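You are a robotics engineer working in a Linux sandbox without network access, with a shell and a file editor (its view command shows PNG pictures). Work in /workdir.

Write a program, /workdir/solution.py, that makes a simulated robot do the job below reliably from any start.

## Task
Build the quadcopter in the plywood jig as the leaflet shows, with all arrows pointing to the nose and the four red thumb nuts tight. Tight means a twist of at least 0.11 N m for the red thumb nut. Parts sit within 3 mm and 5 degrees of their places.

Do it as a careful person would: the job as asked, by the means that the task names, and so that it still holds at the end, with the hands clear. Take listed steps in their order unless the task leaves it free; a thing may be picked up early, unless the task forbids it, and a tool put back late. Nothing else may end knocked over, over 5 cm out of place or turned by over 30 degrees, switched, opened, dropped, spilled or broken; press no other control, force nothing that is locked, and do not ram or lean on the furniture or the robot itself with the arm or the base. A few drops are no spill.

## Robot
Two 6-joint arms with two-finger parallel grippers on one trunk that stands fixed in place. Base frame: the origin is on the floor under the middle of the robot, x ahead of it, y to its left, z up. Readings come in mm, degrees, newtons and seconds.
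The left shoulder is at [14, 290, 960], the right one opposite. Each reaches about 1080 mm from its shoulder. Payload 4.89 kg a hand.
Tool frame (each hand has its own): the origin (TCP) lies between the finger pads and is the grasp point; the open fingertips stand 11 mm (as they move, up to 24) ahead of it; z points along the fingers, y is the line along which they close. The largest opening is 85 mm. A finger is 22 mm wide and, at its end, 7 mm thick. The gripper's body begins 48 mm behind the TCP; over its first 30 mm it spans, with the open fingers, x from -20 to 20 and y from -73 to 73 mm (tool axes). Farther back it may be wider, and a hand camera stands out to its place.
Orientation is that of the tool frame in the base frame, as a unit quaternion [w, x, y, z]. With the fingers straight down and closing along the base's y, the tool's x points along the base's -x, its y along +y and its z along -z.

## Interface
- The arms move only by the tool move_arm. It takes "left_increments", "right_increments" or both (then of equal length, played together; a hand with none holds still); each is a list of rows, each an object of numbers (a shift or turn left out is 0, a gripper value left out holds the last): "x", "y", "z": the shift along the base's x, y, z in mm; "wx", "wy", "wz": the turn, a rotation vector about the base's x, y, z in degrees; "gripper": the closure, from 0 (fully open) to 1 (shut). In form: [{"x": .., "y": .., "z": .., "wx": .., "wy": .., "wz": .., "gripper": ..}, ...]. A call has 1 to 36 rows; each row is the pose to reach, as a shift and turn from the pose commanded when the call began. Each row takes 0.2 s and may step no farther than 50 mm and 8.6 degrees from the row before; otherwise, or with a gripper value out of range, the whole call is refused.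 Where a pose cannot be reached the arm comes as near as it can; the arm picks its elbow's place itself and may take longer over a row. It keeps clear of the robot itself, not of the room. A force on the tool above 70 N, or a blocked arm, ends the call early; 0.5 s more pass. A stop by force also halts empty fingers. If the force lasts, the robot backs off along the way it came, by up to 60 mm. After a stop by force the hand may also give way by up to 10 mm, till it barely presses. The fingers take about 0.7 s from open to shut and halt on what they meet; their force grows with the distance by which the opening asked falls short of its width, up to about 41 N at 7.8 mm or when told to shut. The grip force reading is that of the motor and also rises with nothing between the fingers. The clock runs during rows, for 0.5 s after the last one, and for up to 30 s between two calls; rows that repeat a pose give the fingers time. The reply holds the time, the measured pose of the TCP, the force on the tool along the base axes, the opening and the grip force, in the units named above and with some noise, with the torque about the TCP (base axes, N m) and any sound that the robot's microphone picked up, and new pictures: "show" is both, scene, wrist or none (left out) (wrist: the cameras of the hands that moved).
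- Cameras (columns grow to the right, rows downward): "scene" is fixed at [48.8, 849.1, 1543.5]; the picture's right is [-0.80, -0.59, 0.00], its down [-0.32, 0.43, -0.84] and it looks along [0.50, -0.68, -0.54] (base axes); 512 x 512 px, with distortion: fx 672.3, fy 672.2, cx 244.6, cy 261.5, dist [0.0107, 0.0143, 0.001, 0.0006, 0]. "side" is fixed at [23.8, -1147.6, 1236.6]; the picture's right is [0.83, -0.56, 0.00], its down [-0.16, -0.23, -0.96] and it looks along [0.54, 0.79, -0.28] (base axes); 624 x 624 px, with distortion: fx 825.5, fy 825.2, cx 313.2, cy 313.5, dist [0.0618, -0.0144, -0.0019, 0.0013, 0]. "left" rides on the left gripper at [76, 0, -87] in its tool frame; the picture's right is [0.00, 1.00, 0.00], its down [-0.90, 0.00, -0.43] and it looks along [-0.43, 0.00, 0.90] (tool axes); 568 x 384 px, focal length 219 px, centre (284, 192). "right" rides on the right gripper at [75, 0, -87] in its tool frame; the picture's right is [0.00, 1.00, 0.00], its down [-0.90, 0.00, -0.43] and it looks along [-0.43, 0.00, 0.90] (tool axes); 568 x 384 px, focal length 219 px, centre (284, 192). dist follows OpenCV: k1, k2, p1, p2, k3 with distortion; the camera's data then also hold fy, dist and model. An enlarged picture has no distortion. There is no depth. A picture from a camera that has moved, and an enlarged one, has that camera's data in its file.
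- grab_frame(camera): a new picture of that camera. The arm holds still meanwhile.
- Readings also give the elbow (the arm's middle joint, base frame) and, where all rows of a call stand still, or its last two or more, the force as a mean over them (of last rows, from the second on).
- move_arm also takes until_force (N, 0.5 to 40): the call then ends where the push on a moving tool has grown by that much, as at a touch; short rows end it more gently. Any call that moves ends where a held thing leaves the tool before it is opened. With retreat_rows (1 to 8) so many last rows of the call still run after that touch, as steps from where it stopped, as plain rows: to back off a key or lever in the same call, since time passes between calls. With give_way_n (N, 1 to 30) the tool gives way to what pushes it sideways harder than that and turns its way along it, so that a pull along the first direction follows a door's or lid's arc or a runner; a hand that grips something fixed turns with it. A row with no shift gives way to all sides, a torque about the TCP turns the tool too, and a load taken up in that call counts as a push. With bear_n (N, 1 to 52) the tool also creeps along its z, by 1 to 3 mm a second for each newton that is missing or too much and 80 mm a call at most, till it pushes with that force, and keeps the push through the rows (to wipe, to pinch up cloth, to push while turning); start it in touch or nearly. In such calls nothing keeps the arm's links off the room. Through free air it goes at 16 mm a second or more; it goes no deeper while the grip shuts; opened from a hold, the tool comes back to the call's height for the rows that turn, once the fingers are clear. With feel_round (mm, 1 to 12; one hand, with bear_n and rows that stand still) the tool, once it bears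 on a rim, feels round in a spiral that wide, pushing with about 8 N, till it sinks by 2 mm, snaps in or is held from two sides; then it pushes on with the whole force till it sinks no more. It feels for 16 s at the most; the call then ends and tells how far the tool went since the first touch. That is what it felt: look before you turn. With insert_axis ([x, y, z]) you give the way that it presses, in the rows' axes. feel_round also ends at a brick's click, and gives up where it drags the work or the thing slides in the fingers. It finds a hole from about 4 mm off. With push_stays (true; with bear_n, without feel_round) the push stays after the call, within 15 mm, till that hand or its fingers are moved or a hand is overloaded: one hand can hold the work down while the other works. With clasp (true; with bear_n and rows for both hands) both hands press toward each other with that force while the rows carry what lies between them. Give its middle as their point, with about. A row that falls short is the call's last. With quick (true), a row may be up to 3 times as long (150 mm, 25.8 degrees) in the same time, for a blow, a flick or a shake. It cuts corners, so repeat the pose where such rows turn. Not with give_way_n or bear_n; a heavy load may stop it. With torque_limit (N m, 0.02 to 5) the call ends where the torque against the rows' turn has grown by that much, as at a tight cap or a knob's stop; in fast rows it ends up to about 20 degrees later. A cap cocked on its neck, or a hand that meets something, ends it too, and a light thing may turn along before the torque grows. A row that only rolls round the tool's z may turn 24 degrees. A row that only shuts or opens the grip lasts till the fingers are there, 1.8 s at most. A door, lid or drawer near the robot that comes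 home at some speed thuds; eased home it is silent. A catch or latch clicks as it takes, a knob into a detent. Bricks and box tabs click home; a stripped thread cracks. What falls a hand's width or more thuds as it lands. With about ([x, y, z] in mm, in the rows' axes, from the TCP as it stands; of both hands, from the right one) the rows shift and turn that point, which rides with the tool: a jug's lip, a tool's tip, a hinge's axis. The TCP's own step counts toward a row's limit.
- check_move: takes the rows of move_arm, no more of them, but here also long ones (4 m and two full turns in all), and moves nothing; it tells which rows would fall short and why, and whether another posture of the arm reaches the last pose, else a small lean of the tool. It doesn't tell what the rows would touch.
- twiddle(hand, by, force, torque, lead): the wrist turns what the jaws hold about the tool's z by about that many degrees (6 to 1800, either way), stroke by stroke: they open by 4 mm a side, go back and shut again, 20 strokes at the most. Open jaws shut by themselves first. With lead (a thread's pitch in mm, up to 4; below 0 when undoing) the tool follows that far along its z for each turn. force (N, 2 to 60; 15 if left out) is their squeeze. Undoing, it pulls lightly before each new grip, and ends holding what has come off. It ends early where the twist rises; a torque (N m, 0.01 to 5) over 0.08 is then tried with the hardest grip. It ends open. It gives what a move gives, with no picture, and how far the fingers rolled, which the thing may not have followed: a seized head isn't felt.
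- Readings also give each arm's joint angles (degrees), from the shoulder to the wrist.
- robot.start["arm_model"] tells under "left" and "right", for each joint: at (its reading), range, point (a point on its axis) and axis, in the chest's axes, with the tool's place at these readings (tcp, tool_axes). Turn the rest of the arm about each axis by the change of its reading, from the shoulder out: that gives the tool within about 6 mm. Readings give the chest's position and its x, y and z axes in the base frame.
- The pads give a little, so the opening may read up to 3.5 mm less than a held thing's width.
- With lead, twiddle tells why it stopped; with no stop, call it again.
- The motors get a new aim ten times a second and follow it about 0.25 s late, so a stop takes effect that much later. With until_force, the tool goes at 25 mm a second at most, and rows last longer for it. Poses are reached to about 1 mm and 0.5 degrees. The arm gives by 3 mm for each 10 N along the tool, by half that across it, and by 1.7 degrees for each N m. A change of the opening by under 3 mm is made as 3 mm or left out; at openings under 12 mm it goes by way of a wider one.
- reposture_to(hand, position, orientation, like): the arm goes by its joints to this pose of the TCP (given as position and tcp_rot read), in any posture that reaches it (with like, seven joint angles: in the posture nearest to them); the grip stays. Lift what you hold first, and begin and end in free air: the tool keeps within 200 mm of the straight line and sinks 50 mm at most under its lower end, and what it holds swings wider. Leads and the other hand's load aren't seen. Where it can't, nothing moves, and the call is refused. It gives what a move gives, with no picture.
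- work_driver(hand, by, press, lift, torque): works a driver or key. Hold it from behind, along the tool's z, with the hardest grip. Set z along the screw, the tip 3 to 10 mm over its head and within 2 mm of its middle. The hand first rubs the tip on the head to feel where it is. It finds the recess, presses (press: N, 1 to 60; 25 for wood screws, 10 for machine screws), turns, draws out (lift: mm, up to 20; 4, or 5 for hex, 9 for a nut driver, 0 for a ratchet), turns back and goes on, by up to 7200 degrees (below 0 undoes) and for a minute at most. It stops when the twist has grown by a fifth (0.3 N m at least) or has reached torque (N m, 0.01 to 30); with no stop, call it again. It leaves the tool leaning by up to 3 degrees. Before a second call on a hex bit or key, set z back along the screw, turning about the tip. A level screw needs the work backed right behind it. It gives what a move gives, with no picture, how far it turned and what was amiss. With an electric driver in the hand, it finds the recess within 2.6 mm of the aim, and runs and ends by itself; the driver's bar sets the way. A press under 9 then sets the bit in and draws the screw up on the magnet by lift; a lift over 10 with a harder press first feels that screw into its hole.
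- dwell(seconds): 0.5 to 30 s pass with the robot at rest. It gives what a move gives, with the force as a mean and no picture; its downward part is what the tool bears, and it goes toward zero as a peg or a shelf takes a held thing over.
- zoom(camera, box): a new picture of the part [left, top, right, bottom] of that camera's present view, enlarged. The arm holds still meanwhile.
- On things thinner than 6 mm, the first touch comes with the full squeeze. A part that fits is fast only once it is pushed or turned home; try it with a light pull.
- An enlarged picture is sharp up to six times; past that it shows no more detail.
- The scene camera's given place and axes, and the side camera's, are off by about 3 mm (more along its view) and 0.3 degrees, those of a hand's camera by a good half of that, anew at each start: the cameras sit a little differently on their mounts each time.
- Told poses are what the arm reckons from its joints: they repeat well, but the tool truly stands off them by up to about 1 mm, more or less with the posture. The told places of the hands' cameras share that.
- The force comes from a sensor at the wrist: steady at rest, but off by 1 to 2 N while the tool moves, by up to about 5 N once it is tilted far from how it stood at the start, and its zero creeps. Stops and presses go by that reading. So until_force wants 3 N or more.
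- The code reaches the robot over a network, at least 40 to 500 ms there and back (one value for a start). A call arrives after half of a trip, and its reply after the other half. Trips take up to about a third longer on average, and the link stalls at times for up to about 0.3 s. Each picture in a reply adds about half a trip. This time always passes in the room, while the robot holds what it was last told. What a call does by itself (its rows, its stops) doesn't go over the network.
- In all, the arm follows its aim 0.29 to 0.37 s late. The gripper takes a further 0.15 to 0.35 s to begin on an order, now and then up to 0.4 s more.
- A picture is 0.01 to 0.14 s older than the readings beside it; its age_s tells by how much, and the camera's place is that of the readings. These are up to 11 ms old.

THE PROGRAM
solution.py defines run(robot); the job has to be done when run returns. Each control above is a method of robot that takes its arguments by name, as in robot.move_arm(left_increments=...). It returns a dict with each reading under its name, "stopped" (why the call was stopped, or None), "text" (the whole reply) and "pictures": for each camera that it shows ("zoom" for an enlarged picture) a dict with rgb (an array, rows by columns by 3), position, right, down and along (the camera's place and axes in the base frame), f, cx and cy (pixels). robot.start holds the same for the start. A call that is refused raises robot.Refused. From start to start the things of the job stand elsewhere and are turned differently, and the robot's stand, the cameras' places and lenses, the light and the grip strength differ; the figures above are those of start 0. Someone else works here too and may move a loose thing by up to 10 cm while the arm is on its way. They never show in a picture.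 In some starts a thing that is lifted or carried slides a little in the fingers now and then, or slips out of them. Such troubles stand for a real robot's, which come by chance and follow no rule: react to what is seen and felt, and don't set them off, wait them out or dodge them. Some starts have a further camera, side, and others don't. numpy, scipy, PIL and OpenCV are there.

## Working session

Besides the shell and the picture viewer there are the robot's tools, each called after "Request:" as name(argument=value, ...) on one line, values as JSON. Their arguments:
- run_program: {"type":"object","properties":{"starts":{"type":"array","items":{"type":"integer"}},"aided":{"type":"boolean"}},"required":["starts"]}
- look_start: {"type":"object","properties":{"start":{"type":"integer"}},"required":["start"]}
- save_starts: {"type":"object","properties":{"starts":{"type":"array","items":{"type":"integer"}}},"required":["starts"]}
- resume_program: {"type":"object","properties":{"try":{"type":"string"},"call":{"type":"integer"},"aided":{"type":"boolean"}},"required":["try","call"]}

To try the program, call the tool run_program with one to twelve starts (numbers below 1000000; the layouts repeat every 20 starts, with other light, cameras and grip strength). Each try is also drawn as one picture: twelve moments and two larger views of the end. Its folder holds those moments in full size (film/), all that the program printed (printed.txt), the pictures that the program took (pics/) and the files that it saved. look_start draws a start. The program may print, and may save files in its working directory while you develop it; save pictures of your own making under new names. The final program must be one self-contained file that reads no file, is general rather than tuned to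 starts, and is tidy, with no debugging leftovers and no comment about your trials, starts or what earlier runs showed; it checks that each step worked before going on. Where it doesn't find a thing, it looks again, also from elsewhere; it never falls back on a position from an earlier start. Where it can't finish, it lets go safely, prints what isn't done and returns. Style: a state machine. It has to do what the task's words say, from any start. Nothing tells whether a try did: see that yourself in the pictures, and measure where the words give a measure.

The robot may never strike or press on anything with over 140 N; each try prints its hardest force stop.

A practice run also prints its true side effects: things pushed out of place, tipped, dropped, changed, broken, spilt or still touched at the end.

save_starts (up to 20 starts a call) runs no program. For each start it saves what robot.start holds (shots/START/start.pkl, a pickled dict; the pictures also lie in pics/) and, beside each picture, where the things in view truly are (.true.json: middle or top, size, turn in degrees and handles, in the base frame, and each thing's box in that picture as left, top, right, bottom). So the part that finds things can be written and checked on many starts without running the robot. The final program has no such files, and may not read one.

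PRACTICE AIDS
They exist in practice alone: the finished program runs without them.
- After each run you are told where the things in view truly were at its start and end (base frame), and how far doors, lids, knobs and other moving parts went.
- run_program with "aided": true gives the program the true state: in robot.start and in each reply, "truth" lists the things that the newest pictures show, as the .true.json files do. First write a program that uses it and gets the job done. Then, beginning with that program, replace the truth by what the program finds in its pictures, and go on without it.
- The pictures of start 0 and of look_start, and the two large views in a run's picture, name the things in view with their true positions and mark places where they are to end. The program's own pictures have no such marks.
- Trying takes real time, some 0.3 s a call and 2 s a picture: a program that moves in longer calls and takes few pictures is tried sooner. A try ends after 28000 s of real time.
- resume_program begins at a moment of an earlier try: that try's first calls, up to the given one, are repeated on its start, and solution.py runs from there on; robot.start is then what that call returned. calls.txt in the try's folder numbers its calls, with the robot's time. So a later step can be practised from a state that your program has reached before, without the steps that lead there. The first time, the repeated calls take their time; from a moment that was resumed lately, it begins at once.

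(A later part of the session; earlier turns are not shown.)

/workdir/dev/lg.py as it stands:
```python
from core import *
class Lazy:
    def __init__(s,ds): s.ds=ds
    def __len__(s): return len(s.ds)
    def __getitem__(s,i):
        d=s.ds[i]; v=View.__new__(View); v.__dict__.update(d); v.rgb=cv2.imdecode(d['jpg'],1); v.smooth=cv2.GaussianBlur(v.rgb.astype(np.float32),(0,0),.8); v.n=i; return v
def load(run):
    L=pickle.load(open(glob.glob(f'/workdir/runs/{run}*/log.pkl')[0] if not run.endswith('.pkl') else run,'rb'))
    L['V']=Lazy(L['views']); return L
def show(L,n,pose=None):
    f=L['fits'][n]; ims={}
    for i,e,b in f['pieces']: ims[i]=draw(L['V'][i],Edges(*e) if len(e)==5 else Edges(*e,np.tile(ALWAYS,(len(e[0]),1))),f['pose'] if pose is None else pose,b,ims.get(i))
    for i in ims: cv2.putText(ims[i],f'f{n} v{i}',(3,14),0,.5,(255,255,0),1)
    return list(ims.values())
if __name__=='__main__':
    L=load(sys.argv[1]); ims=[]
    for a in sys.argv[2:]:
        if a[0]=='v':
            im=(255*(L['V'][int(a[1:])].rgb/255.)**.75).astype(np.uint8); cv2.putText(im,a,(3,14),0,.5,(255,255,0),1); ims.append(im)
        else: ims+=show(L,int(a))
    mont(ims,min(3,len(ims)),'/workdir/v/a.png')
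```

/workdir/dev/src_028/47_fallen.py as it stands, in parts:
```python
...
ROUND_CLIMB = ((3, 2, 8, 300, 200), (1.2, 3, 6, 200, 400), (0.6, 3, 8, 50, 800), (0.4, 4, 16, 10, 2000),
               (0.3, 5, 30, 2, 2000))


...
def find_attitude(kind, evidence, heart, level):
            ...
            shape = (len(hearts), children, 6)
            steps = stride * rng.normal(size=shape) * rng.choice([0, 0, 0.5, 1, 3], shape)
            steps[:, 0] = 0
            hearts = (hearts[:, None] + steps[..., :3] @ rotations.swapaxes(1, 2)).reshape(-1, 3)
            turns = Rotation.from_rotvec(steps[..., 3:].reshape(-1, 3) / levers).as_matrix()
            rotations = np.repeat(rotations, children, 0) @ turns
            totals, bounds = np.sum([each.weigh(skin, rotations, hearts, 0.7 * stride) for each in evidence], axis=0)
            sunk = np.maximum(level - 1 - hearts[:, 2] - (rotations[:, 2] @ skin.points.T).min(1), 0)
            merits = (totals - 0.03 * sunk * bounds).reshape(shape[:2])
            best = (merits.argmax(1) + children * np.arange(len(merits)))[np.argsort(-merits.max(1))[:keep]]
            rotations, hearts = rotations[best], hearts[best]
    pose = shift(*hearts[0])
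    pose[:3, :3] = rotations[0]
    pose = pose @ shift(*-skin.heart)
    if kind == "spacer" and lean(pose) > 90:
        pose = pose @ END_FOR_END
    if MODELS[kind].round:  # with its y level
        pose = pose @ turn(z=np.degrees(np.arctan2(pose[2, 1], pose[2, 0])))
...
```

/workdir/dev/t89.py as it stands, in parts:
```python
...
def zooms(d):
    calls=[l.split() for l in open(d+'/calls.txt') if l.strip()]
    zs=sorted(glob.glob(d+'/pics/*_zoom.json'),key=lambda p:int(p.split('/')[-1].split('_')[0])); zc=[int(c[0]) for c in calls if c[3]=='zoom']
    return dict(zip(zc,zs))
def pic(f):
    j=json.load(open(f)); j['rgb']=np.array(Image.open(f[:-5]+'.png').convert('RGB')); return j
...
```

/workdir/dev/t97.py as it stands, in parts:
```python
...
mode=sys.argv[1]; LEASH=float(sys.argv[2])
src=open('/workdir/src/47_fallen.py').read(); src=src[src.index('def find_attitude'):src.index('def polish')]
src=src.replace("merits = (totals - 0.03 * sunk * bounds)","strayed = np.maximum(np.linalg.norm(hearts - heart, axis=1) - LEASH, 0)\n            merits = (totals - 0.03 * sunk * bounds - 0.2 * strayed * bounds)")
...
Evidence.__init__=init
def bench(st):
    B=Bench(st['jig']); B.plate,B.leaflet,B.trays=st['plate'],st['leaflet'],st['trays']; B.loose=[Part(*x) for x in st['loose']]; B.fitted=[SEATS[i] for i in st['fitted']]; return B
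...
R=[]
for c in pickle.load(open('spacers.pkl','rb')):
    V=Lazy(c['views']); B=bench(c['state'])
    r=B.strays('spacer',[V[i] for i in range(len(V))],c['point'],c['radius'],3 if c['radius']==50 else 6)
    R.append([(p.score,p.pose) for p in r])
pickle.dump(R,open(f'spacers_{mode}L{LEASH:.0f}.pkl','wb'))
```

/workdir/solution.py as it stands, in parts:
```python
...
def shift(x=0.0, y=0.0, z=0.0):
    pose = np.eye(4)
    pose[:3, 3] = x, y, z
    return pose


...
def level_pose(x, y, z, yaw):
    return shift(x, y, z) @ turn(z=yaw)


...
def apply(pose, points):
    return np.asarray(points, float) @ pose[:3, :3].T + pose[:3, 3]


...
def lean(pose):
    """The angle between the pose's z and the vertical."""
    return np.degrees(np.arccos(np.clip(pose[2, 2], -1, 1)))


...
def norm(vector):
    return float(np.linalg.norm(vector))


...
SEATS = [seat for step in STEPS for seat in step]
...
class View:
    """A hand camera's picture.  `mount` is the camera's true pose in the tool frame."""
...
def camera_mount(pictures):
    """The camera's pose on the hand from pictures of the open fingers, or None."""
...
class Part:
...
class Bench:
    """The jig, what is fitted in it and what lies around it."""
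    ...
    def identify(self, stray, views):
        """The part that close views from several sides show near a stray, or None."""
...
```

```bash
cd /workdir/dev && python - <<'E'
s=open('t97.py').read()
s=s.replace("def bench(st):","""_lp=likely_places
core.likely_places=lambda kind,evidence,middle,reach,*a: ([np.array(middle,float)] if reach==50 else [])+_lp(kind,evidence,middle,reach,*a)
def bench(st):""")
s=s.replace("    V=Lazy(c['views']); B=bench(c['state'])\n","    V=Lazy(c['views']); B=bench(c['state'])\n    if c['radius']!=50: R.append([]); continue\n")
s=s.replace("L{LEASH:.0f}.pkl'","L{LEASH:.0f}s.pkl'")
open('t98.py','w').write(s)
E
export OMP_NUM_THREADS=1 OPENBLAS_NUM_THREADS=1; (python t98.py old 30 > /tmp/o_b.txt 2>&1 &); timeout 540 python t98.py old 20 > /tmp/o_a.txt 2>&1; sleep 15; head -12 /tmp/o_a.txt; echo; head -12 /tmp/o_b.txt; python t94.py old oldL20s oldL30s | grep -v " 200 \|^200"
```

```text
(267, 269, 271) [(array([ 641., -332.,  754.]), 3, 0.93), (array([ 642., -331.,  754.]), 6, 0.91)]
(267, 269, 271) [(array([ 643., -332.,  754.]), 8, 0.9), (array([ 647., -331.,  755.]), 22, 0.85)]
(267, 269, 271) [(array([ 642., -333.,  754.]), 5, 0.91), (array([ 648., -334.,  755.]), 24, 0.85), (array([ 687., -385.,  769.]), 54, 0.27)]
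(267, 269, 271) [(array([ 642., -332.,  754.]), 1, 0.91), (array([ 645., -332.,  754.]), 15, 0.88), (array([ 688., -385.,  771.]), 52, 0.26)]
(282, 284, 286) [(array([ 641., -332.,  754.]), 3, 0.91), (array([ 648., -332.,  755.]), 25, 0.83)]
(282, 284, 286) [(array([ 647., -332.,  755.]), 21, 0.84), (array([ 647., -333.,  755.]), 23, 0.83)]
(282, 284, 286) [(array([ 643., -332.,  754.]), 5, 0.89), (array([ 644., -332.,  754.]), 8, 0.87)]
(282, 284, 286) [(array([ 643., -332.,  754.]), 6, 0.9), (array([ 646., -330.,  755.]), 20, 0.84)]
(297, 299, 301) [(array([ 648., -330.,  755.]), 26, 0.92), (array([ 648., -331.,  755.]), 24, 0.91)]
(297, 299, 301) [(array([ 643., -333.,  754.]), 8, 0.93), (array([ 646., -331.,  755.]), 19, 0.92)]
(297, 299, 301) [(array([ 648., -331.,  755.]), 26, 0.92), (array([ 646., -330.,  755.]), 19, 0.91)]
(297, 299, 301) [(array([ 642., -330.,  755.]), 8, 0.92), (array([ 647., -331.,  755.]), 24, 0.91)]

(267, 269, 271) [(array([ 647., -333.,  755.]), 23, 0.85), (array([ 647., -331.,  755.]), 21, 0.85), (array([ 673., -390.,  780.]), 47, 0.28)]
(267, 269, 271) [(array([ 646., -330.,  755.]), 22, 0.84), (array([ 647., -330.,  755.]), 23, 0.84), (array([ 678., -392.,  779.]), 45, 0.3)]
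(267, 269, 271) [(array([ 643., -334.,  754.]), 9, 0.91), (array([ 645., -331.,  755.]), 16, 0.86), (array([ 684., -393.,  764.]), 61, 0.35)]
(267, 269, 271) [(array([ 643., -332.,  754.]), 7, 0.9), (array([ 644., -330.,  754.]), 12, 0.88), (array([ 682., -393.,  768.]), 64, 0.31)]
(282, 284, 286) [(array([ 645., -333.,  754.]), 12, 0.87), (array([ 648., -334.,  755.]), 25, 0.83), (array([ 673., -390.,  780.]), 46, 0.28)]
(282, 284, 286) [(array([ 642., -333.,  754.]), 4, 0.91), (array([ 646., -334.,  755.]), 18, 0.86), (array([ 682., -394.,  767.]), 63, 0.36)]
(282, 284, 286) [(array([ 644., -332.,  754.]), 8, 0.89), (array([ 644., -332.,  754.]), 11, 0.87), (array([ 675., -391.,  779.]), 47, 0.29)]
(282, 284, 286) [(array([ 642., -334.,  754.]), 6, 0.9), (array([ 646., -331.,  755.]), 19, 0.85), (array([ 677., -393.,  779.]), 48, 0.28)]
(297, 299, 301) [(array([ 648., -331.,  755.]), 26, 0.91), (array([ 648., -330.,  755.]), 28, 0.91)]
(297, 299, 301) [(array([ 643., -331.,  754.]), 8, 0.93), (array([ 647., -331.,  755.]), 22, 0.91)]
(297, 299, 301) [(array([ 647., -331.,  755.]), 23, 0.91), (array([ 646., -330.,  755.]), 18, 0.91)]
(297, 299, 301) [(array([ 647., -331.,  755.]), 24, 0.91), (array([ 647., -330.,  755.]), 23, 0.91)]
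50 old cases 106 with a spacer 39 first 38 top2 38 >.5 37 false>.33 3 false>.5 2
50 oldL20s cases 106 with a spacer 39 first 37 top2 37 >.5 36 false>.33 0 false>.5 0
50 oldL30s cases 106 with a spacer 39 first 37 top2 37 >.5 36 false>.33 3 false>.5 0
32 021_start21:1142 50 [(False, None, 0.54), (False, None, 0.31), (False, None, 0.35)]
142 024_start1025:619 50 [(True, (0, 0.89), 0.32), (True, None, 0), (True, None, 0.29)]
194 024_start1039:344 50 [(True, (0, 0.91), 0.63), (True, (0, 0.93), 0), (True, (0, 0.93), 0)]
```

```bash
cd /workdir/dev && python - <<'E'
from lg import *
C=pickle.load(open('spacers.pkl','rb'))
for m in 'old 24 oldL20 24L20 oldL20s'.split():
    R=pickle.load(open(f'spacers_{m}.pkl','rb'))
    for k in (142,186,194): print(m,k,[(apply(p,[0,0,15]).round(),round(lean(p)),round(s,2)) for s,p in R[k]])
for k in (142,186,194): print(k,C[k]['point'],[t for t in C[k]['truth'][-4:] if norm(t[0]-C[k]['point'])<60])
E
grep -n "^TOPPLED" ../solution.py
```

```text
old 142 [(array([ 642., -353.,  754.]), 3, 0.89), (array([ 680., -418.,  784.]), 30, 0.32), (array([ 650., -423.,  770.]), 43, 0.26)]
old 186 [(array([820.,  50., 778.]), 10, 0.3)]
old 194 [(array([669., 123., 755.]), 10, 0.91), (array([628.,  58., 828.]), 82, 0.63)]
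24 142 [(array([ 646., -352.,  755.]), 20, 0.81)]
24 186 [(array([820.,  50., 778.]), 10, 0.3)]
24 194 [(array([669., 123., 755.]), 10, 0.91)]
oldL20 142 [(array([ 646., -352.,  755.]), 19, 0.82)]
oldL20 186 []
oldL20 194 [(array([674., 124., 756.]), 25, 0.86)]
24L20 142 [(array([ 646., -352.,  755.]), 19, 0.82)]
24L20 186 []
24L20 194 [(array([674., 124., 756.]), 25, 0.86)]
oldL20s 142 [(array([ 646., -352.,  755.]), 19, 0.82), (array([ 647., -353.,  755.]), 23, 0.8)]
oldL20s 186 [(array([819.,  50., 778.]), 6, 0.29)]
oldL20s 194 [(array([667., 124., 755.]), 1, 0.93), (array([674., 124., 756.]), 25, 0.86)]
142 [ 646.26 -352.1   764.64] [(array([ 640., -353.,  755.]), 0)]
186 [816.56  46.58 793.23] [(array([818.,  48., 778.]), 0)]
194 [669.41 122.4  764.25] [(array([667., 125., 755.]), 0)]
1293:TOPPLED = 35.0  # the lean beyond which a part is not known by its edges
```

```bash
cd /workdir && python - <<'E'
f='src/47_fallen.py'; s=open(f).read()
a="""            merits = (totals - 0.03 * sunk * bounds).reshape(shape[:2])
"""
b="""            adrift = np.maximum(np.linalg.norm(hearts - heart, axis=1) - SPACER_TETHER, 0) * (kind == "spacer")
            merits = (totals - (0.03 * sunk + 0.2 * adrift) * bounds).reshape(shape[:2])
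"""
assert s.count(a)==1; s=s.replace(a,b)
a="""               (0.3, 5, 30, 2, 2000))
"""
b=a+"""SPACER_TETHER = 20.0  # a spacer shows so little of itself that any grey area would draw the search away
"""
assert s.count(a)==1; s=s.replace(a,b); open(f,'w').write(s)
E
dev/mk.sh final && diff dev/final_028.py solution.py; awk 'length>120' solution.py | wc -l; cp solution.py dev/final_032.py; cp -r src dev/src_032; md5sum solution.py
cat > dev/t99.py <<'E'
from t89 import *
Z=zooms('/workdir/runs/031_start134'); mount=camera_mount([pic(Z[k]) for k in sorted(Z)[:2]])
B=Bench(level_pose(785,80,752,180)); B.fitted=SEATS[:12]
for cl in ((267,269,271),(282,284,286),(297,299,301)):
    views=[View(pic(Z[k]),mount,85) for k in cl]
    for d in ([0,0,0],[1,0,0],[0,1,0],[2,1,0]):
        r=B.identify(Part('spacer',shift(*(np.array([645.5,-331.1,751.5])+d))),views); print(cl,r and (r.heart,round(lean(r.pose)),round(r.score,2)))
E
cd dev && python t99.py; cat exp_drop.py
```

```text
2230 lines
819a820
> SPACER_TETHER = 20.0  # a spacer shows so little of itself that any grey area would draw the search away
954c955,956
<             merits = (totals - 0.03 * sunk * bounds).reshape(shape[:2])
---
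>             adrift = np.maximum(np.linalg.norm(hearts - heart, axis=1) - SPACER_TETHER, 0) * (kind == "spacer")
>             merits = (totals - (0.03 * sunk + 0.2 * adrift) * bounds).reshape(shape[:2])
0
6544f0033587cefa1b2cdae0149c2faf  solution.py
(267, 269, 271) (array([ 641.8, -332.1,  755.1]), 0, 0.91)
(267, 269, 271) (array([ 641.8, -332. ,  755.1]), 0, 0.91)
(267, 269, 271) (array([ 641.7, -332.1,  755.1]), 0, 0.92)
(267, 269, 271) (array([ 641.8, -332.1,  755.1]), 0, 0.92)
(282, 284, 286) (array([ 642. , -332. ,  755.1]), 0, 0.9)
(282, 284, 286) (array([ 641.9, -332.3,  755.1]), 0, 0.91)
(282, 284, 286) (array([ 642.2, -332. ,  755.1]), 0, 0.85)
(282, 284, 286) (array([ 641.9, -332.1,  755.1]), 0, 0.87)
(297, 299, 301) (array([ 642.2, -331.9,  755.1]), 0, 0.91)
(297, 299, 301) (array([ 642.2, -331.9,  755.1]), 0, 0.92)
(297, 299, 301) (array([ 642.2, -331.9,  755.1]), 0, 0.91)
(297, 299, 301) (array([ 642.2, -331.9,  755.1]), 0, 0.91)

#TEMP injected drops.  _DROP: kind -> chance; _SKIP: don't recover, only record
import random as _rnd
_INJ = dict(row=None, rng=None, done=set(), n=0)
_DROPCFG = globals().get('_DROPCFG') or dict(chance={}, default=1.0, skip=True)
_lift0 = Builder.lift
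def _lift(self):
    if _INJ['rng'] is None: _INJ['rng'] = _rnd.Random((_CUR['start'] or 0) * 7 + 1)
    r = _INJ['rng']; _INJ['row'] = None; key = len(self.bench.fitted)
    if key not in _INJ['done'] and self.seat and r.random() < _DROPCFG['chance'].get(self.part.kind, _DROPCFG['default']):
        far = norm(difference(self.plan.goal, self.plan.start)[:2])
        _INJ['row'] = r.randint(2, 8 + int(far / 17)); 
    _INJ['done'].add(key)
    return _lift0(self)
Builder.lift = _lift
_play0 = Hand.play
def _play(self, poses, opening=None, **o):
    k = _INJ['row']
    if k is None or not self.held_width: return _play0(self, poses, opening, **o)
    if o: _INJ['row'] = None; return _play0(self, poses, opening, **o)
    if k >= len(poses): _INJ['row'] -= len(poses); return _play0(self, poses, opening, **o)
    _INJ['row'] = None; poses = (list(poses) + [poses[-1]] * 3)[:k + 3]
    rows = [dict(zip(("x", "y", "z", "wx", "wy", "wz"), difference(p, self.aim).round(3).tolist())) for p in poses[:36]]
    rows[min(k, len(rows) - 1)]['gripper'] = float(np.clip(1 - (self.held_width + 7) / 85, 0, 1))
    rep = self.note(self.robot.move_arm(**{f"{self.side}_increments": rows})); self.lose_track()
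    _p('INJECT', _CUR['b'].part.kind, 'hand', place(self.pose)); _INJ['n'] += 1; _INJ['just'] = True
    raise Dropped
Hand.play = _play
def _landed(self, tag):
    names = {'stud plate': 'stud plate', 'orange arm': 'orange motor arm', 'blue arm': 'blue motor arm', 'spacer': 'frame spacer', 'thumb nut': 'red thumb nut'}
    T = _CUR['rep'].get('truth', []); old = _INJ.get('known', {})
    for t in T:
        if t['name'] == names.get(self.part.kind, self.part.kind): _p('   ', tag, t['name'], t['centre'], 'jig', self.bench.local(t['centre']).round(), 'yaw', t['yaw'], 'tilt', t['tilt'], t['foot_top_z'], 'dist', round(norm((np.array(t['centre']) - self.part.middle)[:2])))
_recover0 = Builder.recover
def _recover(self):
    nxt = _recover0(self)
    if not _DROPCFG['skip'] or 'arm' in self.part.kind or 'plate' in self.part.kind or not self.seat: return nxt
    x, y, _ = np.clip(self.bench.local(self.part.middle), [-230, -330, 0], [140, 370, 0])
    self.robot.dwell(seconds=2)
    views = self.scan(self.hand.side, x, y, 320); _p('    SCAN', [v.n for v in views]); _landed(self, 'LANDED')
    names = {'spacer': 'frame spacer', 'thumb nut': 'red thumb nut'}; kn = [p.middle for p in self.bench.loose if p is not self.part]
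    T = [t for t in _CUR['rep'].get('truth', []) if t['name'] == names.get(self.part.kind, self.part.kind) and all(norm(np.array(t['centre']) - q) > 8 for q in kn + _INJ.setdefault('gone', []))]
    if T:
        t = min(T, key=lambda t: norm((np.array(t['centre']) - self.part.middle)[:2])); c = np.array(t['centre']); _INJ['gone'].append(c)
        _p('    DROPPED', self.part.kind, c, 'jig', self.bench.local(c).round(), 'yaw', t['yaw'], 'tilt', t['tilt'], t['foot_top_z'], 'dist', round(norm((c - self.part.middle)[:2])))
        if self.bench.on_bench(c) and c[2] > 700:
            for hgt, dyaw in ((200, 0), (150, 40)):
                tool = self.raised(overlook(self.hand.side, c, heading(self.bench.jig) + 180 + dyaw, hgt))
                if strain(self.hand.side, tool) < 4 and not crowding(tool, hand_solid(85, 85), self.bench.obstacles()):
                    self.travel(tool); v = self.hand.look(np.array([c]), margin=75 if 'deck' in t['name'] else 45); _p('    CLOSE', v.n)
    else: _p('    DROPPED', self.part.kind, 'not in view')
    self.bench.loose.remove(self.part); self.bench.fitted.append(self.seat); self.tries.clear()
    return self.choose
Builder.recover = _recover
```

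Request:
run_program(starts=[140,141,142,143,144,145,146,147,148,149])

```text
start 140: the program ran to its end; ended at 1312 s after 385 calls; force stops 0; side effects: none; picture: runs/032_start140/film.png
truly, at the start (base frame, mm): stud plate middle [845.0, -192.0, 774.0], turned -151.0 degrees; orange motor arm middle [700.0, 227.0, 771.0], turned -88.0 degrees; orange motor arm middle [667.0, 59.0, 767.0], turned 172.0 degrees; blue motor arm middle [633.0, 241.0, 761.0], turned -104.0 degrees; blue motor arm middle [894.0, 227.0, 771.0], turned -92.0 degrees; battery deck middle [875.0, -373.0, 756.0], turned -88.0 degrees; speed controller middle [691.0, -236.0, 745.0], turned -89.0 degrees; flight controller middle [721.0, -306.0, 744.0], turned 162.0 degrees; camera pod middle [624.0, -204.0, 752.0], turned -12.0 degrees; video transmitter middle [644.0, -318.0, 756.0], turned -90.0 degrees; frame spacer middle [718.0, -410.0, 755.0], turned 69.0 degrees; frame spacer middle [645.0, -369.0, 755.0], turned -53.0 degrees; frame spacer middle [759.0, -406.0, 755.0], turned -166.0 degrees; frame spacer middle [603.0, -368.0, 755.0], turned -63.0 degrees; red thumb nut middle [611.0, -57.0, 746.0], turned -90.0 degrees; red thumb nut middle [623.0, -261.0, 746.0], turned -68.0 degrees
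truly, at the end (base frame, mm): stud plate middle [785.0, -20.0, 784.0], turned -90.0 degrees; orange motor arm middle [721.0, -85.0, 778.0], turned -134.0 degrees; orange motor arm middle [720.0, 44.0, 778.0], turned 135.0 degrees; blue motor arm middle [849.0, -84.0, 778.0], turned -44.0 degrees; blue motor arm middle [848.0, 44.0, 778.0], turned 45.0 degrees; battery deck middle [784.0, -20.0, 801.0], turned -90.0 degrees; speed controller middle [790.0, -20.0, 774.0], turned -90.0 degrees; flight controller middle [785.0, -20.0, 784.0], turned -90.0 degrees; camera pod middle [716.0, -21.0, 775.0], turned -90.0 degrees; video transmitter middle [863.0, -19.0, 779.0], turned -89.0 degrees; frame spacer middle [816.0, 12.0, 784.0], turned 130.0 degrees; frame spacer middle [817.0, -52.0, 784.0], turned -98.0 degrees; frame spacer middle [752.0, 12.0, 784.0], turned 158.0 degrees; frame spacer middle [753.0, -52.0, 784.0], turned -2.0 degrees; red thumb nut middle [752.0, 12.0, 807.0], turned -77.0 degrees; red thumb nut middle [753.0, -52.0, 807.0], turned -24.0 degrees
The quadcopter is built and its four thumb nuts are tight.

start 141: the program ran to its end; ended at 1514 s after 429 calls; force stops 0; side effects: none; picture: runs/032_start141/film.png
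truly, at the start (base frame, mm): stud plate middle [854.0, -52.0, 777.0], turned 162.0 degrees; orange motor arm middle [652.0, 361.0, 767.0], turned -99.0 degrees; orange motor arm middle [792.0, 370.0, 771.0], turned -91.0 degrees; blue motor arm middle [743.0, 380.0, 771.0], turned -92.0 degrees; blue motor arm middle [873.0, 374.0, 771.0], turned -95.0 degrees; battery deck middle [863.0, -203.0, 756.0], turned -90.0 degrees; speed controller middle [691.0, -54.0, 745.0], turned -123.0 degrees; flight controller middle [726.0, -138.0, 745.0], turned -90.0 degrees; camera pod middle [617.0, -165.0, 752.0], turned -90.0 degrees; video transmitter middle [829.0, -290.0, 756.0], turned -97.0 degrees; frame spacer middle [616.0, 211.0, 755.0], turned -14.0 degrees; frame spacer middle [614.0, 103.0, 755.0], turned 128.0 degrees; frame spacer middle [725.0, -263.0, 755.0], turned -166.0 degrees; frame spacer middle [644.0, 67.0, 755.0], turned 115.0 degrees; red thumb nut middle [605.0, -16.0, 746.0], turned -101.0 degrees; red thumb nut middle [606.0, -117.0, 746.0], turned -172.0 degrees
truly, at the end (base frame, mm): stud plate middle [785.0, 130.0, 784.0], turned -90.0 degrees; orange motor arm middle [721.0, 194.0, 778.0], turned 136.0 degrees; orange motor arm middle [721.0, 66.0, 778.0], turned -134.0 degrees; blue motor arm middle [850.0, 193.0, 778.0], turned 44.0 degrees; blue motor arm middle [849.0, 66.0, 778.0], turned -45.0 degrees; battery deck middle [785.0, 130.0, 801.0], turned -90.0 degrees; speed controller middle [790.0, 130.0, 774.0], turned -90.0 degrees; flight controller middle [785.0, 130.0, 784.0], turned -90.0 degrees; camera pod middle [716.0, 130.0, 775.0], turned -90.0 degrees; video transmitter middle [863.0, 130.0, 779.0], turned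 -89.0 degrees; frame spacer middle [753.0, 162.0, 784.0], turned -60.0 degrees; frame spacer middle [753.0, 98.0, 784.0], turned -172.0 degrees; frame spacer middle [817.0, 98.0, 784.0], turned -165.0 degrees; frame spacer middle [817.0, 162.0, 784.0], turned 157.0 degrees; red thumb nut middle [753.0, 98.0, 807.0], turned -86.0 degrees; red thumb nut middle [753.0, 162.0, 807.0], turned 135.0 degrees
The quadcopter is built and its four thumb nuts are tight.

start 142: the program ran to its end; ended at 1551 s after 477 calls; force stops 0; side effects: none; picture: runs/032_start142/film.png
truly, at the start (base frame, mm): stud plate middle [777.0, 27.0, 776.0], turned 142.0 degrees; orange motor arm middle [700.0, 377.0, 771.0], turned -88.0 degrees; orange motor arm middle [619.0, 335.0, 761.0], turned -71.0 degrees; blue motor arm middle [820.0, 351.0, 767.0], turned -76.0 degrees; blue motor arm middle [894.0, 377.0, 771.0], turned -92.0 degrees; battery deck middle [863.0, -203.0, 756.0], turned -90.0 degrees; speed controller middle [727.0, -71.0, 745.0], turned -74.0 degrees; flight controller middle [678.0, -282.0, 744.0], turned 110.0 degrees; camera pod middle [739.0, -148.0, 752.0], turned 37.0 degrees; video transmitter middle [643.0, -197.0, 756.0], turned -45.0 degrees; frame spacer middle [655.0, -120.0, 755.0], turned -53.0 degrees; frame spacer middle [644.0, 212.0, 755.0], turned 15.0 degrees; frame spacer middle [833.0, -281.0, 755.0], turned 171.0 degrees; frame spacer middle [628.0, 91.0, 755.0], turned -97.0 degrees; red thumb nut middle [663.0, -53.0, 746.0], turned -57.0 degrees; red thumb nut middle [623.0, 142.0, 746.0], turned -27.0 degrees
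truly, at the end (base frame, mm): stud plate middle [785.0, 130.0, 784.0], turned -90.0 degrees; orange motor arm middle [721.0, 67.0, 778.0], turned -135.0 degrees; orange motor arm middle [722.0, 194.0, 778.0], turned 135.0 degrees; blue motor arm middle [850.0, 194.0, 778.0], turned 45.0 degrees; blue motor arm middle [849.0, 66.0, 778.0], turned -45.0 degrees; battery deck middle [786.0, 130.0, 801.0], turned -90.0 degrees; speed controller middle [791.0, 130.0, 774.0], turned -91.0 degrees; flight controller middle [786.0, 130.0, 784.0], turned -91.0 degrees; camera pod middle [717.0, 130.0, 775.0], turned -90.0 degrees; video transmitter middle [864.0, 129.0, 779.0], turned -91.0 degrees; frame spacer middle [754.0, 162.0, 784.0], turned -69.0 degrees; frame spacer middle [817.0, 98.0, 784.0], turned -46.0 degrees; frame spacer middle [818.0, 162.0, 784.0], turned -146.0 degrees; frame spacer middle [753.0, 99.0, 784.0], turned -20.0 degrees; red thumb nut middle [818.0, 162.0, 807.0], turned -58.0 degrees; red thumb nut middle [817.0, 98.0, 807.0], turned -30.0 degrees
The quadcopter is built and its four thumb nuts are tight.

start 143: the program ran to its end; ended at 1361 s after 404 calls; force stops 0; side effects: none; picture: runs/032_start143/film.png
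truly, at the start (base frame, mm): stud plate middle [782.0, -26.0, 776.0], turned -33.0 degrees; orange motor arm middle [659.0, 386.0, 764.0], turned -45.0 degrees; orange motor arm middle [829.0, 377.0, 771.0], turned -91.0 degrees; blue motor arm middle [765.0, 377.0, 771.0], turned -89.0 degrees; blue motor arm middle [894.0, 377.0, 771.0], turned -92.0 degrees; battery deck middle [863.0, -203.0, 756.0], turned -90.0 degrees; speed controller middle [740.0, -52.0, 745.0], turned -90.0 degrees; flight controller middle [628.0, 176.0, 744.0], turned 0.0 degrees; camera pod middle [665.0, -275.0, 752.0], turned 139.0 degrees; video transmitter middle [741.0, -258.0, 756.0], turned -90.0 degrees; frame spacer middle [607.0, 14.0, 755.0], turned 86.0 degrees; frame spacer middle [627.0, 124.0, 755.0], turned -119.0 degrees; frame spacer middle [616.0, -130.0, 755.0], turned 165.0 degrees; frame spacer middle [603.0, -35.0, 755.0], turned -114.0 degrees; red thumb nut middle [603.0, -182.0, 746.0], turned -10.0 degrees; red thumb nut middle [828.0, -288.0, 746.0], turned -128.0 degrees
truly, at the end (base frame, mm): stud plate middle [785.0, 130.0, 784.0], turned -90.0 degrees; orange motor arm middle [720.0, 193.0, 778.0], turned 136.0 degrees; orange motor arm middle [721.0, 65.0, 778.0], turned -134.0 degrees; blue motor arm middle [850.0, 67.0, 778.0], turned -44.0 degrees; blue motor arm middle [848.0, 194.0, 778.0], turned 45.0 degrees; battery deck middle [785.0, 130.0, 801.0], turned -89.0 degrees; speed controller middle [790.0, 130.0, 774.0], turned -90.0 degrees; flight controller middle [785.0, 130.0, 784.0], turned -90.0 degrees; camera pod middle [716.0, 129.0, 775.0], turned -90.0 degrees; video transmitter middle [863.0, 130.0, 779.0], turned -90.0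 degrees; frame spacer middle [753.0, 97.0, 784.0], turned 160.0 degrees; frame spacer middle [753.0, 162.0, 784.0], turned -151.0 degrees; frame spacer middle [817.0, 162.0, 784.0], turned -108.0 degrees; frame spacer middle [817.0, 98.0, 784.0], turned -113.0 degrees; red thumb nut middle [816.0, 162.0, 807.0], turned -33.0 degrees; red thumb nut middle [753.0, 98.0, 807.0], turned -115.0 degrees
The quadcopter is built and its four thumb nuts are tight.

start 144: the program ran to its end; ended at 1421 s after 397 calls; force stops 0; side effects: none; picture: runs/032_start144/film.png
truly, at the start (base frame, mm): stud plate middle [804.0, -197.0, 778.0], turned 46.0 degrees; orange motor arm middle [621.0, 303.0, 764.0], turned -63.0 degrees; orange motor arm middle [783.0, 252.0, 771.0], turned -95.0 degrees; blue motor arm middle [718.0, 256.0, 771.0], turned -93.0 degrees; blue motor arm middle [848.0, 248.0, 771.0], turned -96.0 degrees; battery deck middle [898.0, -343.0, 756.0], turned -83.0 degrees; speed controller middle [668.0, -320.0, 745.0], turned 105.0 degrees; flight controller middle [710.0, -200.0, 745.0], turned -109.0 degrees; camera pod middle [658.0, -453.0, 752.0], turned 91.0 degrees; video transmitter middle [737.0, -406.0, 756.0], turned -125.0 degrees; frame spacer middle [621.0, -14.0, 755.0], turned 61.0 degrees; frame spacer middle [618.0, 87.0, 755.0], turned 26.0 degrees; frame spacer middle [613.0, -321.0, 755.0], turned 109.0 degrees; frame spacer middle [646.0, -127.0, 755.0], turned 41.0 degrees; red thumb nut middle [773.0, -331.0, 746.0], turned 162.0 degrees; red thumb nut middle [635.0, -181.0, 746.0], turned -178.0 degrees
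truly, at the end (base frame, mm): stud plate middle [785.0, -20.0, 784.0], turned -90.0 degrees; orange motor arm middle [722.0, 44.0, 778.0], turned 135.0 degrees; orange motor arm middle [721.0, -84.0, 778.0], turned -135.0 degrees; blue motor arm middle [849.0, -85.0, 778.0], turned -45.0 degrees; blue motor arm middle [850.0, 44.0, 778.0], turned 45.0 degrees; battery deck middle [785.0, -20.0, 801.0], turned -90.0 degrees; speed controller middle [790.0, -19.0, 774.0], turned -90.0 degrees; flight controller middle [785.0, -19.0, 784.0], turned -90.0 degrees; camera pod middle [717.0, -19.0, 775.0], turned -90.0 degrees; video transmitter middle [864.0, -20.0, 779.0], turned -90.0 degrees; frame spacer middle [754.0, 12.0, 784.0], turned 0.0 degrees; frame spacer middle [817.0, -52.0, 784.0], turned -53.0 degrees; frame spacer middle [753.0, -52.0, 784.0], turned 157.0 degrees; frame spacer middle [817.0, 12.0, 784.0], turned 68.0 degrees; red thumb nut middle [817.0, 12.0, 807.0], turned -154.0 degrees; red thumb nut middle [753.0, -52.0, 807.0], turned -146.0 degrees
The quadcopter is built and its four thumb nuts are tight.

start 145: the program ran to its end; ended at 1387 s after 387 calls; force stops 0; side effects: none; picture: runs/032_start145/film.png
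truly, at the start (base frame, mm): stud plate middle [857.0, -122.0, 775.0], turned 15.0 degrees; orange motor arm middle [648.0, 156.0, 766.0], turned -102.0 degrees; orange motor arm middle [807.0, 303.0, 771.0], turned -93.0 degrees; blue motor arm middle [743.0, 306.0, 771.0], turned -91.0 degrees; blue motor arm middle [873.0, 300.0, 771.0], turned -94.0 degrees; battery deck middle [863.0, -303.0, 756.0], turned -90.0 degrees; speed controller middle [741.0, -146.0, 745.0], turned -93.0 degrees; flight controller middle [661.0, -146.0, 744.0], turned 100.0 degrees; camera pod middle [736.0, -273.0, 752.0], turned 173.0 degrees; video transmitter middle [785.0, -385.0, 756.0], turned -85.0 degrees; frame spacer middle [698.0, -315.0, 755.0], turned 141.0 degrees; frame spacer middle [612.0, -105.0, 755.0], turned -80.0 degrees; frame spacer middle [641.0, -351.0, 755.0], turned 98.0 degrees; frame spacer middle [971.0, -265.0, 755.0], turned 114.0 degrees; red thumb nut middle [689.0, -252.0, 746.0], turned -34.0 degrees; red thumb nut middle [636.0, -53.0, 746.0], turned -123.0 degrees
truly, at the end (base frame, mm): stud plate middle [785.0, 30.0, 784.0], turned -90.0 degrees; orange motor arm middle [721.0, 95.0, 778.0], turned 134.0 degrees; orange motor arm middle [720.0, -33.0, 778.0], turned -136.0 degrees; blue motor arm middle [849.0, 94.0, 778.0], turned 45.0 degrees; blue motor arm middle [848.0, -35.0, 778.0], turned -46.0 degrees; battery deck middle [785.0, 30.0, 801.0], turned -91.0 degrees; speed controller middle [790.0, 30.0, 774.0], turned -91.0 degrees; flight controller middle [785.0, 30.0, 784.0], turned -91.0 degrees; camera pod middle [716.0, 30.0, 775.0], turned -90.0 degrees; video transmitter middle [864.0, 29.0, 779.0], turned -91.0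 degrees; frame spacer middle [752.0, -2.0, 784.0], turned -174.0 degrees; frame spacer middle [753.0, 63.0, 784.0], turned -159.0 degrees; frame spacer middle [817.0, -2.0, 784.0], turned 67.0 degrees; frame spacer middle [817.0, 61.0, 784.0], turned 144.0 degrees; red thumb nut middle [753.0, -2.0, 807.0], turned -5.0 degrees; red thumb nut middle [817.0, 62.0, 807.0], turned 101.0 degrees
The quadcopter is built and its four thumb nuts are tight.

start 146: the program ran to its end; ended at 1338 s after 392 calls; force stops 0; side effects: none; picture: runs/032_start146/film.png
truly, at the start (base frame, mm): stud plate middle [659.0, -60.0, 778.0], turned 48.0 degrees; orange motor arm middle [865.0, 438.0, 771.0], turned -141.0 degrees; orange motor arm middle [923.0, 316.0, 771.0], turned -136.0 degrees; blue motor arm middle [696.0, 388.0, 761.0], turned 37.0 degrees; blue motor arm middle [969.0, 270.0, 771.0], turned -137.0 degrees; battery deck middle [541.0, -109.0, 756.0], turned -137.0 degrees; speed controller middle [556.0, 89.0, 745.0], turned -139.0 degrees; flight controller middle [460.0, 128.0, 745.0], turned -88.0 degrees; camera pod middle [591.0, -270.0, 752.0], turned -36.0 degrees; video transmitter middle [333.0, 9.0, 756.0], turned 96.0 degrees; frame spacer middle [422.0, 2.0, 755.0], turned 146.0 degrees; frame spacer middle [524.0, 135.0, 755.0], turned -134.0 degrees; frame spacer middle [491.0, 183.0, 755.0], turned 21.0 degrees; frame spacer middle [472.0, -21.0, 755.0], turned -14.0 degrees; red thumb nut middle [455.0, 60.0, 746.0], turned -125.0 degrees; red thumb nut middle [487.0, 20.0, 746.0], turned -136.0 degrees
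truly, at the end (base frame, mm): stud plate middle [718.0, 173.0, 784.0], turned -135.0 degrees; orange motor arm middle [718.0, 264.0, 778.0], turned 90.0 degrees; orange motor arm middle [627.0, 174.0, 778.0], turned 179.0 degrees; blue motor arm middle [808.0, 173.0, 778.0], turned 0.0 degrees; blue motor arm middle [717.0, 82.0, 778.0], turned -90.0 degrees; battery deck middle [717.0, 173.0, 801.0], turned -135.0 degrees; speed controller middle [721.0, 169.0, 774.0], turned -136.0 degrees; flight controller middle [718.0, 173.0, 784.0], turned -136.0 degrees; camera pod middle [670.0, 222.0, 775.0], turned -135.0 degrees; video transmitter middle [774.0, 117.0, 779.0], turned -135.0 degrees; frame spacer middle [673.0, 174.0, 784.0], turned 175.0 degrees; frame spacer middle [717.0, 128.0, 784.0], turned 135.0 degrees; frame spacer middle [763.0, 173.0, 784.0], turned 36.0 degrees; frame spacer middle [718.0, 219.0, 784.0], turned -69.0 degrees; red thumb nut middle [673.0, 173.0, 807.0], turned -79.0 degrees; red thumb nut middle [763.0, 173.0, 807.0], turned -89.0 degrees
The quadcopter is built and its four thumb nuts are tight.

start 147: the program ran to its end; ended at 1585 s after 441 calls; force stops 0; side effects: none; picture: runs/032_start147/film.png
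truly, at the start (base frame, mm): stud plate middle [884.0, 67.0, 776.0], turned -92.0 degrees; orange motor arm middle [736.0, 388.0, 771.0], turned -87.0 degrees; orange motor arm middle [865.0, 391.0, 771.0], turned -90.0 degrees; blue motor arm middle [801.0, 389.0, 771.0], turned -88.0 degrees; blue motor arm middle [931.0, 392.0, 771.0], turned -91.0 degrees; battery deck middle [913.0, -203.0, 756.0], turned -90.0 degrees; speed controller middle [712.0, -204.0, 745.0], turned 98.0 degrees; flight controller middle [682.0, -269.0, 744.0], turned 1.0 degrees; camera pod middle [662.0, 51.0, 752.0], turned -64.0 degrees; video transmitter middle [800.0, -282.0, 756.0], turned -90.0 degrees; frame spacer middle [781.0, -52.0, 755.0], turned 62.0 degrees; frame spacer middle [806.0, -133.0, 755.0], turned 119.0 degrees; frame spacer middle [897.0, -276.0, 755.0], turned 1.0 degrees; frame spacer middle [682.0, -47.0, 755.0], turned -152.0 degrees; red thumb nut middle [693.0, -11.0, 746.0], turned 134.0 degrees; red thumb nut middle [711.0, -137.0, 746.0], turned 164.0 degrees
truly, at the end (base frame, mm): stud plate middle [835.0, 130.0, 784.0], turned -90.0 degrees; orange motor arm middle [770.0, 66.0, 778.0], turned -135.0 degrees; orange motor arm middle [771.0, 195.0, 778.0], turned 134.0 degrees; blue motor arm middle [899.0, 194.0, 778.0], turned 44.0 degrees; blue motor arm middle [898.0, 66.0, 778.0], turned -46.0 degrees; battery deck middle [835.0, 130.0, 801.0], turned -90.0 degrees; speed controller middle [840.0, 130.0, 774.0], turned -90.0 degrees; flight controller middle [835.0, 130.0, 784.0], turned -90.0 degrees; camera pod middle [766.0, 131.0, 775.0], turned -90.0 degrees; video transmitter middle [913.0, 130.0, 779.0], turned -90.0 degrees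; frame spacer middle [803.0, 162.0, 784.0], turned 47.0 degrees; frame spacer middle [866.0, 98.0, 784.0], turned 112.0 degrees; frame spacer middle [867.0, 162.0, 784.0], turned 30.0 degrees; frame spacer middle [802.0, 98.0, 784.0], turned -78.0 degrees; red thumb nut middle [803.0, 162.0, 807.0], turned 41.0 degrees; red thumb nut middle [867.0, 162.0, 807.0], turned 129.0 degrees
The quadcopter is built and its four thumb nuts are tight.

start 148: the program ran to its end; ended at 1337 s after 405 calls; force stops 0; side effects: none; picture: runs/032_start148/film.png
truly, at the start (base frame, mm): stud plate middle [741.0, -215.0, 776.0], turned -79.0 degrees; orange motor arm middle [632.0, 244.0, 761.0], turned -91.0 degrees; orange motor arm middle [829.0, 227.0, 771.0], turned -91.0 degrees; blue motor arm middle [765.0, 227.0, 771.0], turned -89.0 degrees; blue motor arm middle [894.0, 227.0, 771.0], turned -92.0 degrees; battery deck middle [863.0, -353.0, 756.0], turned -90.0 degrees; speed controller middle [755.0, -214.0, 745.0], turned -99.0 degrees; flight controller middle [681.0, -330.0, 745.0], turned 87.0 degrees; camera pod middle [675.0, -422.0, 752.0], turned -90.0 degrees; video transmitter middle [761.0, -438.0, 756.0], turned -90.0 degrees; frame spacer middle [618.0, -234.0, 755.0], turned -29.0 degrees; frame spacer middle [631.0, -144.0, 755.0], turned -24.0 degrees; frame spacer middle [755.0, -350.0, 755.0], turned -92.0 degrees; frame spacer middle [907.0, -436.0, 755.0], turned -9.0 degrees; red thumb nut middle [731.0, -392.0, 746.0], turned -155.0 degrees; red thumb nut middle [637.0, -100.0, 746.0], turned 59.0 degrees
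truly, at the end (base frame, mm): stud plate middle [785.0, -20.0, 784.0], turned -90.0 degrees; orange motor arm middle [721.0, 44.0, 778.0], turned 135.0 degrees; orange motor arm middle [721.0, -84.0, 778.0], turned -134.0 degrees; blue motor arm middle [849.0, -85.0, 778.0], turned -45.0 degrees; blue motor arm middle [849.0, 44.0, 778.0], turned 45.0 degrees; battery deck middle [785.0, -20.0, 801.0], turned -90.0 degrees; speed controller middle [790.0, -20.0, 774.0], turned -90.0 degrees; flight controller middle [785.0, -20.0, 784.0], turned -90.0 degrees; camera pod middle [717.0, -20.0, 775.0], turned -90.0 degrees; video transmitter middle [864.0, -20.0, 779.0], turned -90.0 degrees; frame spacer middle [817.0, -52.0, 784.0], turned -68.0 degrees; frame spacer middle [818.0, 12.0, 784.0], turned 6.0 degrees; frame spacer middle [753.0, 12.0, 784.0], turned -121.0 degrees; frame spacer middle [753.0, -52.0, 784.0], turned 51.0 degrees; red thumb nut middle [817.0, 12.0, 807.0], turned -88.0 degrees; red thumb nut middle [817.0, -52.0, 807.0], turned 123.0 degrees
The quadcopter is built and its four thumb nuts are tight.

start 149: the program ran to its end; ended at 1521 s after 419 calls; force stops 0; side effects: none; picture: runs/032_start149/film.png
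truly, at the start (base frame, mm): stud plate middle [800.0, -92.0, 778.0], turned -152.0 degrees; orange motor arm middle [633.0, 335.0, 761.0], turned -75.0 degrees; orange motor arm middle [844.0, 301.0, 767.0], turned -90.0 degrees; blue motor arm middle [755.0, 352.0, 771.0], turned 83.0 degrees; blue motor arm middle [894.0, 327.0, 771.0], turned -92.0 degrees; battery deck middle [863.0, -253.0, 756.0], turned -90.0 degrees; speed controller middle [674.0, -95.0, 745.0], turned -112.0 degrees; flight controller middle [1026.0, -116.0, 745.0], turned 141.0 degrees; camera pod middle [681.0, -188.0, 752.0], turned 151.0 degrees; video transmitter middle [649.0, -328.0, 756.0], turned -141.0 degrees; frame spacer middle [697.0, -240.0, 755.0], turned -31.0 degrees; frame spacer middle [618.0, -33.0, 755.0], turned -143.0 degrees; frame spacer middle [1043.0, -189.0, 755.0], turned -57.0 degrees; frame spacer middle [636.0, -191.0, 755.0], turned 167.0 degrees; red thumb nut middle [633.0, 177.0, 746.0], turned -89.0 degrees; red thumb nut middle [618.0, 94.0, 746.0], turned -86.0 degrees
truly, at the end (base frame, mm): stud plate middle [785.0, 80.0, 784.0], turned -90.0 degrees; orange motor arm middle [720.0, 16.0, 778.0], turned -135.0 degrees; orange motor arm middle [721.0, 145.0, 778.0], turned 135.0 degrees; blue motor arm middle [849.0, 15.0, 778.0], turned -46.0 degrees; blue motor arm middle [849.0, 144.0, 778.0], turned 44.0 degrees; battery deck middle [785.0, 80.0, 801.0], turned -90.0 degrees; speed controller middle [790.0, 80.0, 774.0], turned -90.0 degrees; flight controller middle [785.0, 80.0, 784.0], turned -90.0 degrees; camera pod middle [717.0, 81.0, 775.0], turned -91.0 degrees; video transmitter middle [864.0, 80.0, 779.0], turned -90.0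 degrees; frame spacer middle [753.0, 48.0, 784.0], turned 16.0 degrees; frame spacer middle [817.0, 48.0, 784.0], turned -158.0 degrees; frame spacer middle [817.0, 112.0, 784.0], turned -41.0 degrees; frame spacer middle [753.0, 112.0, 784.0], turned 112.0 degrees; red thumb nut middle [817.0, 112.0, 807.0], turned -146.0 degrees; red thumb nut middle [753.0, 48.0, 807.0], turned -37.0 degrees
The quadcopter is built and its four thumb nuts are tight.
```

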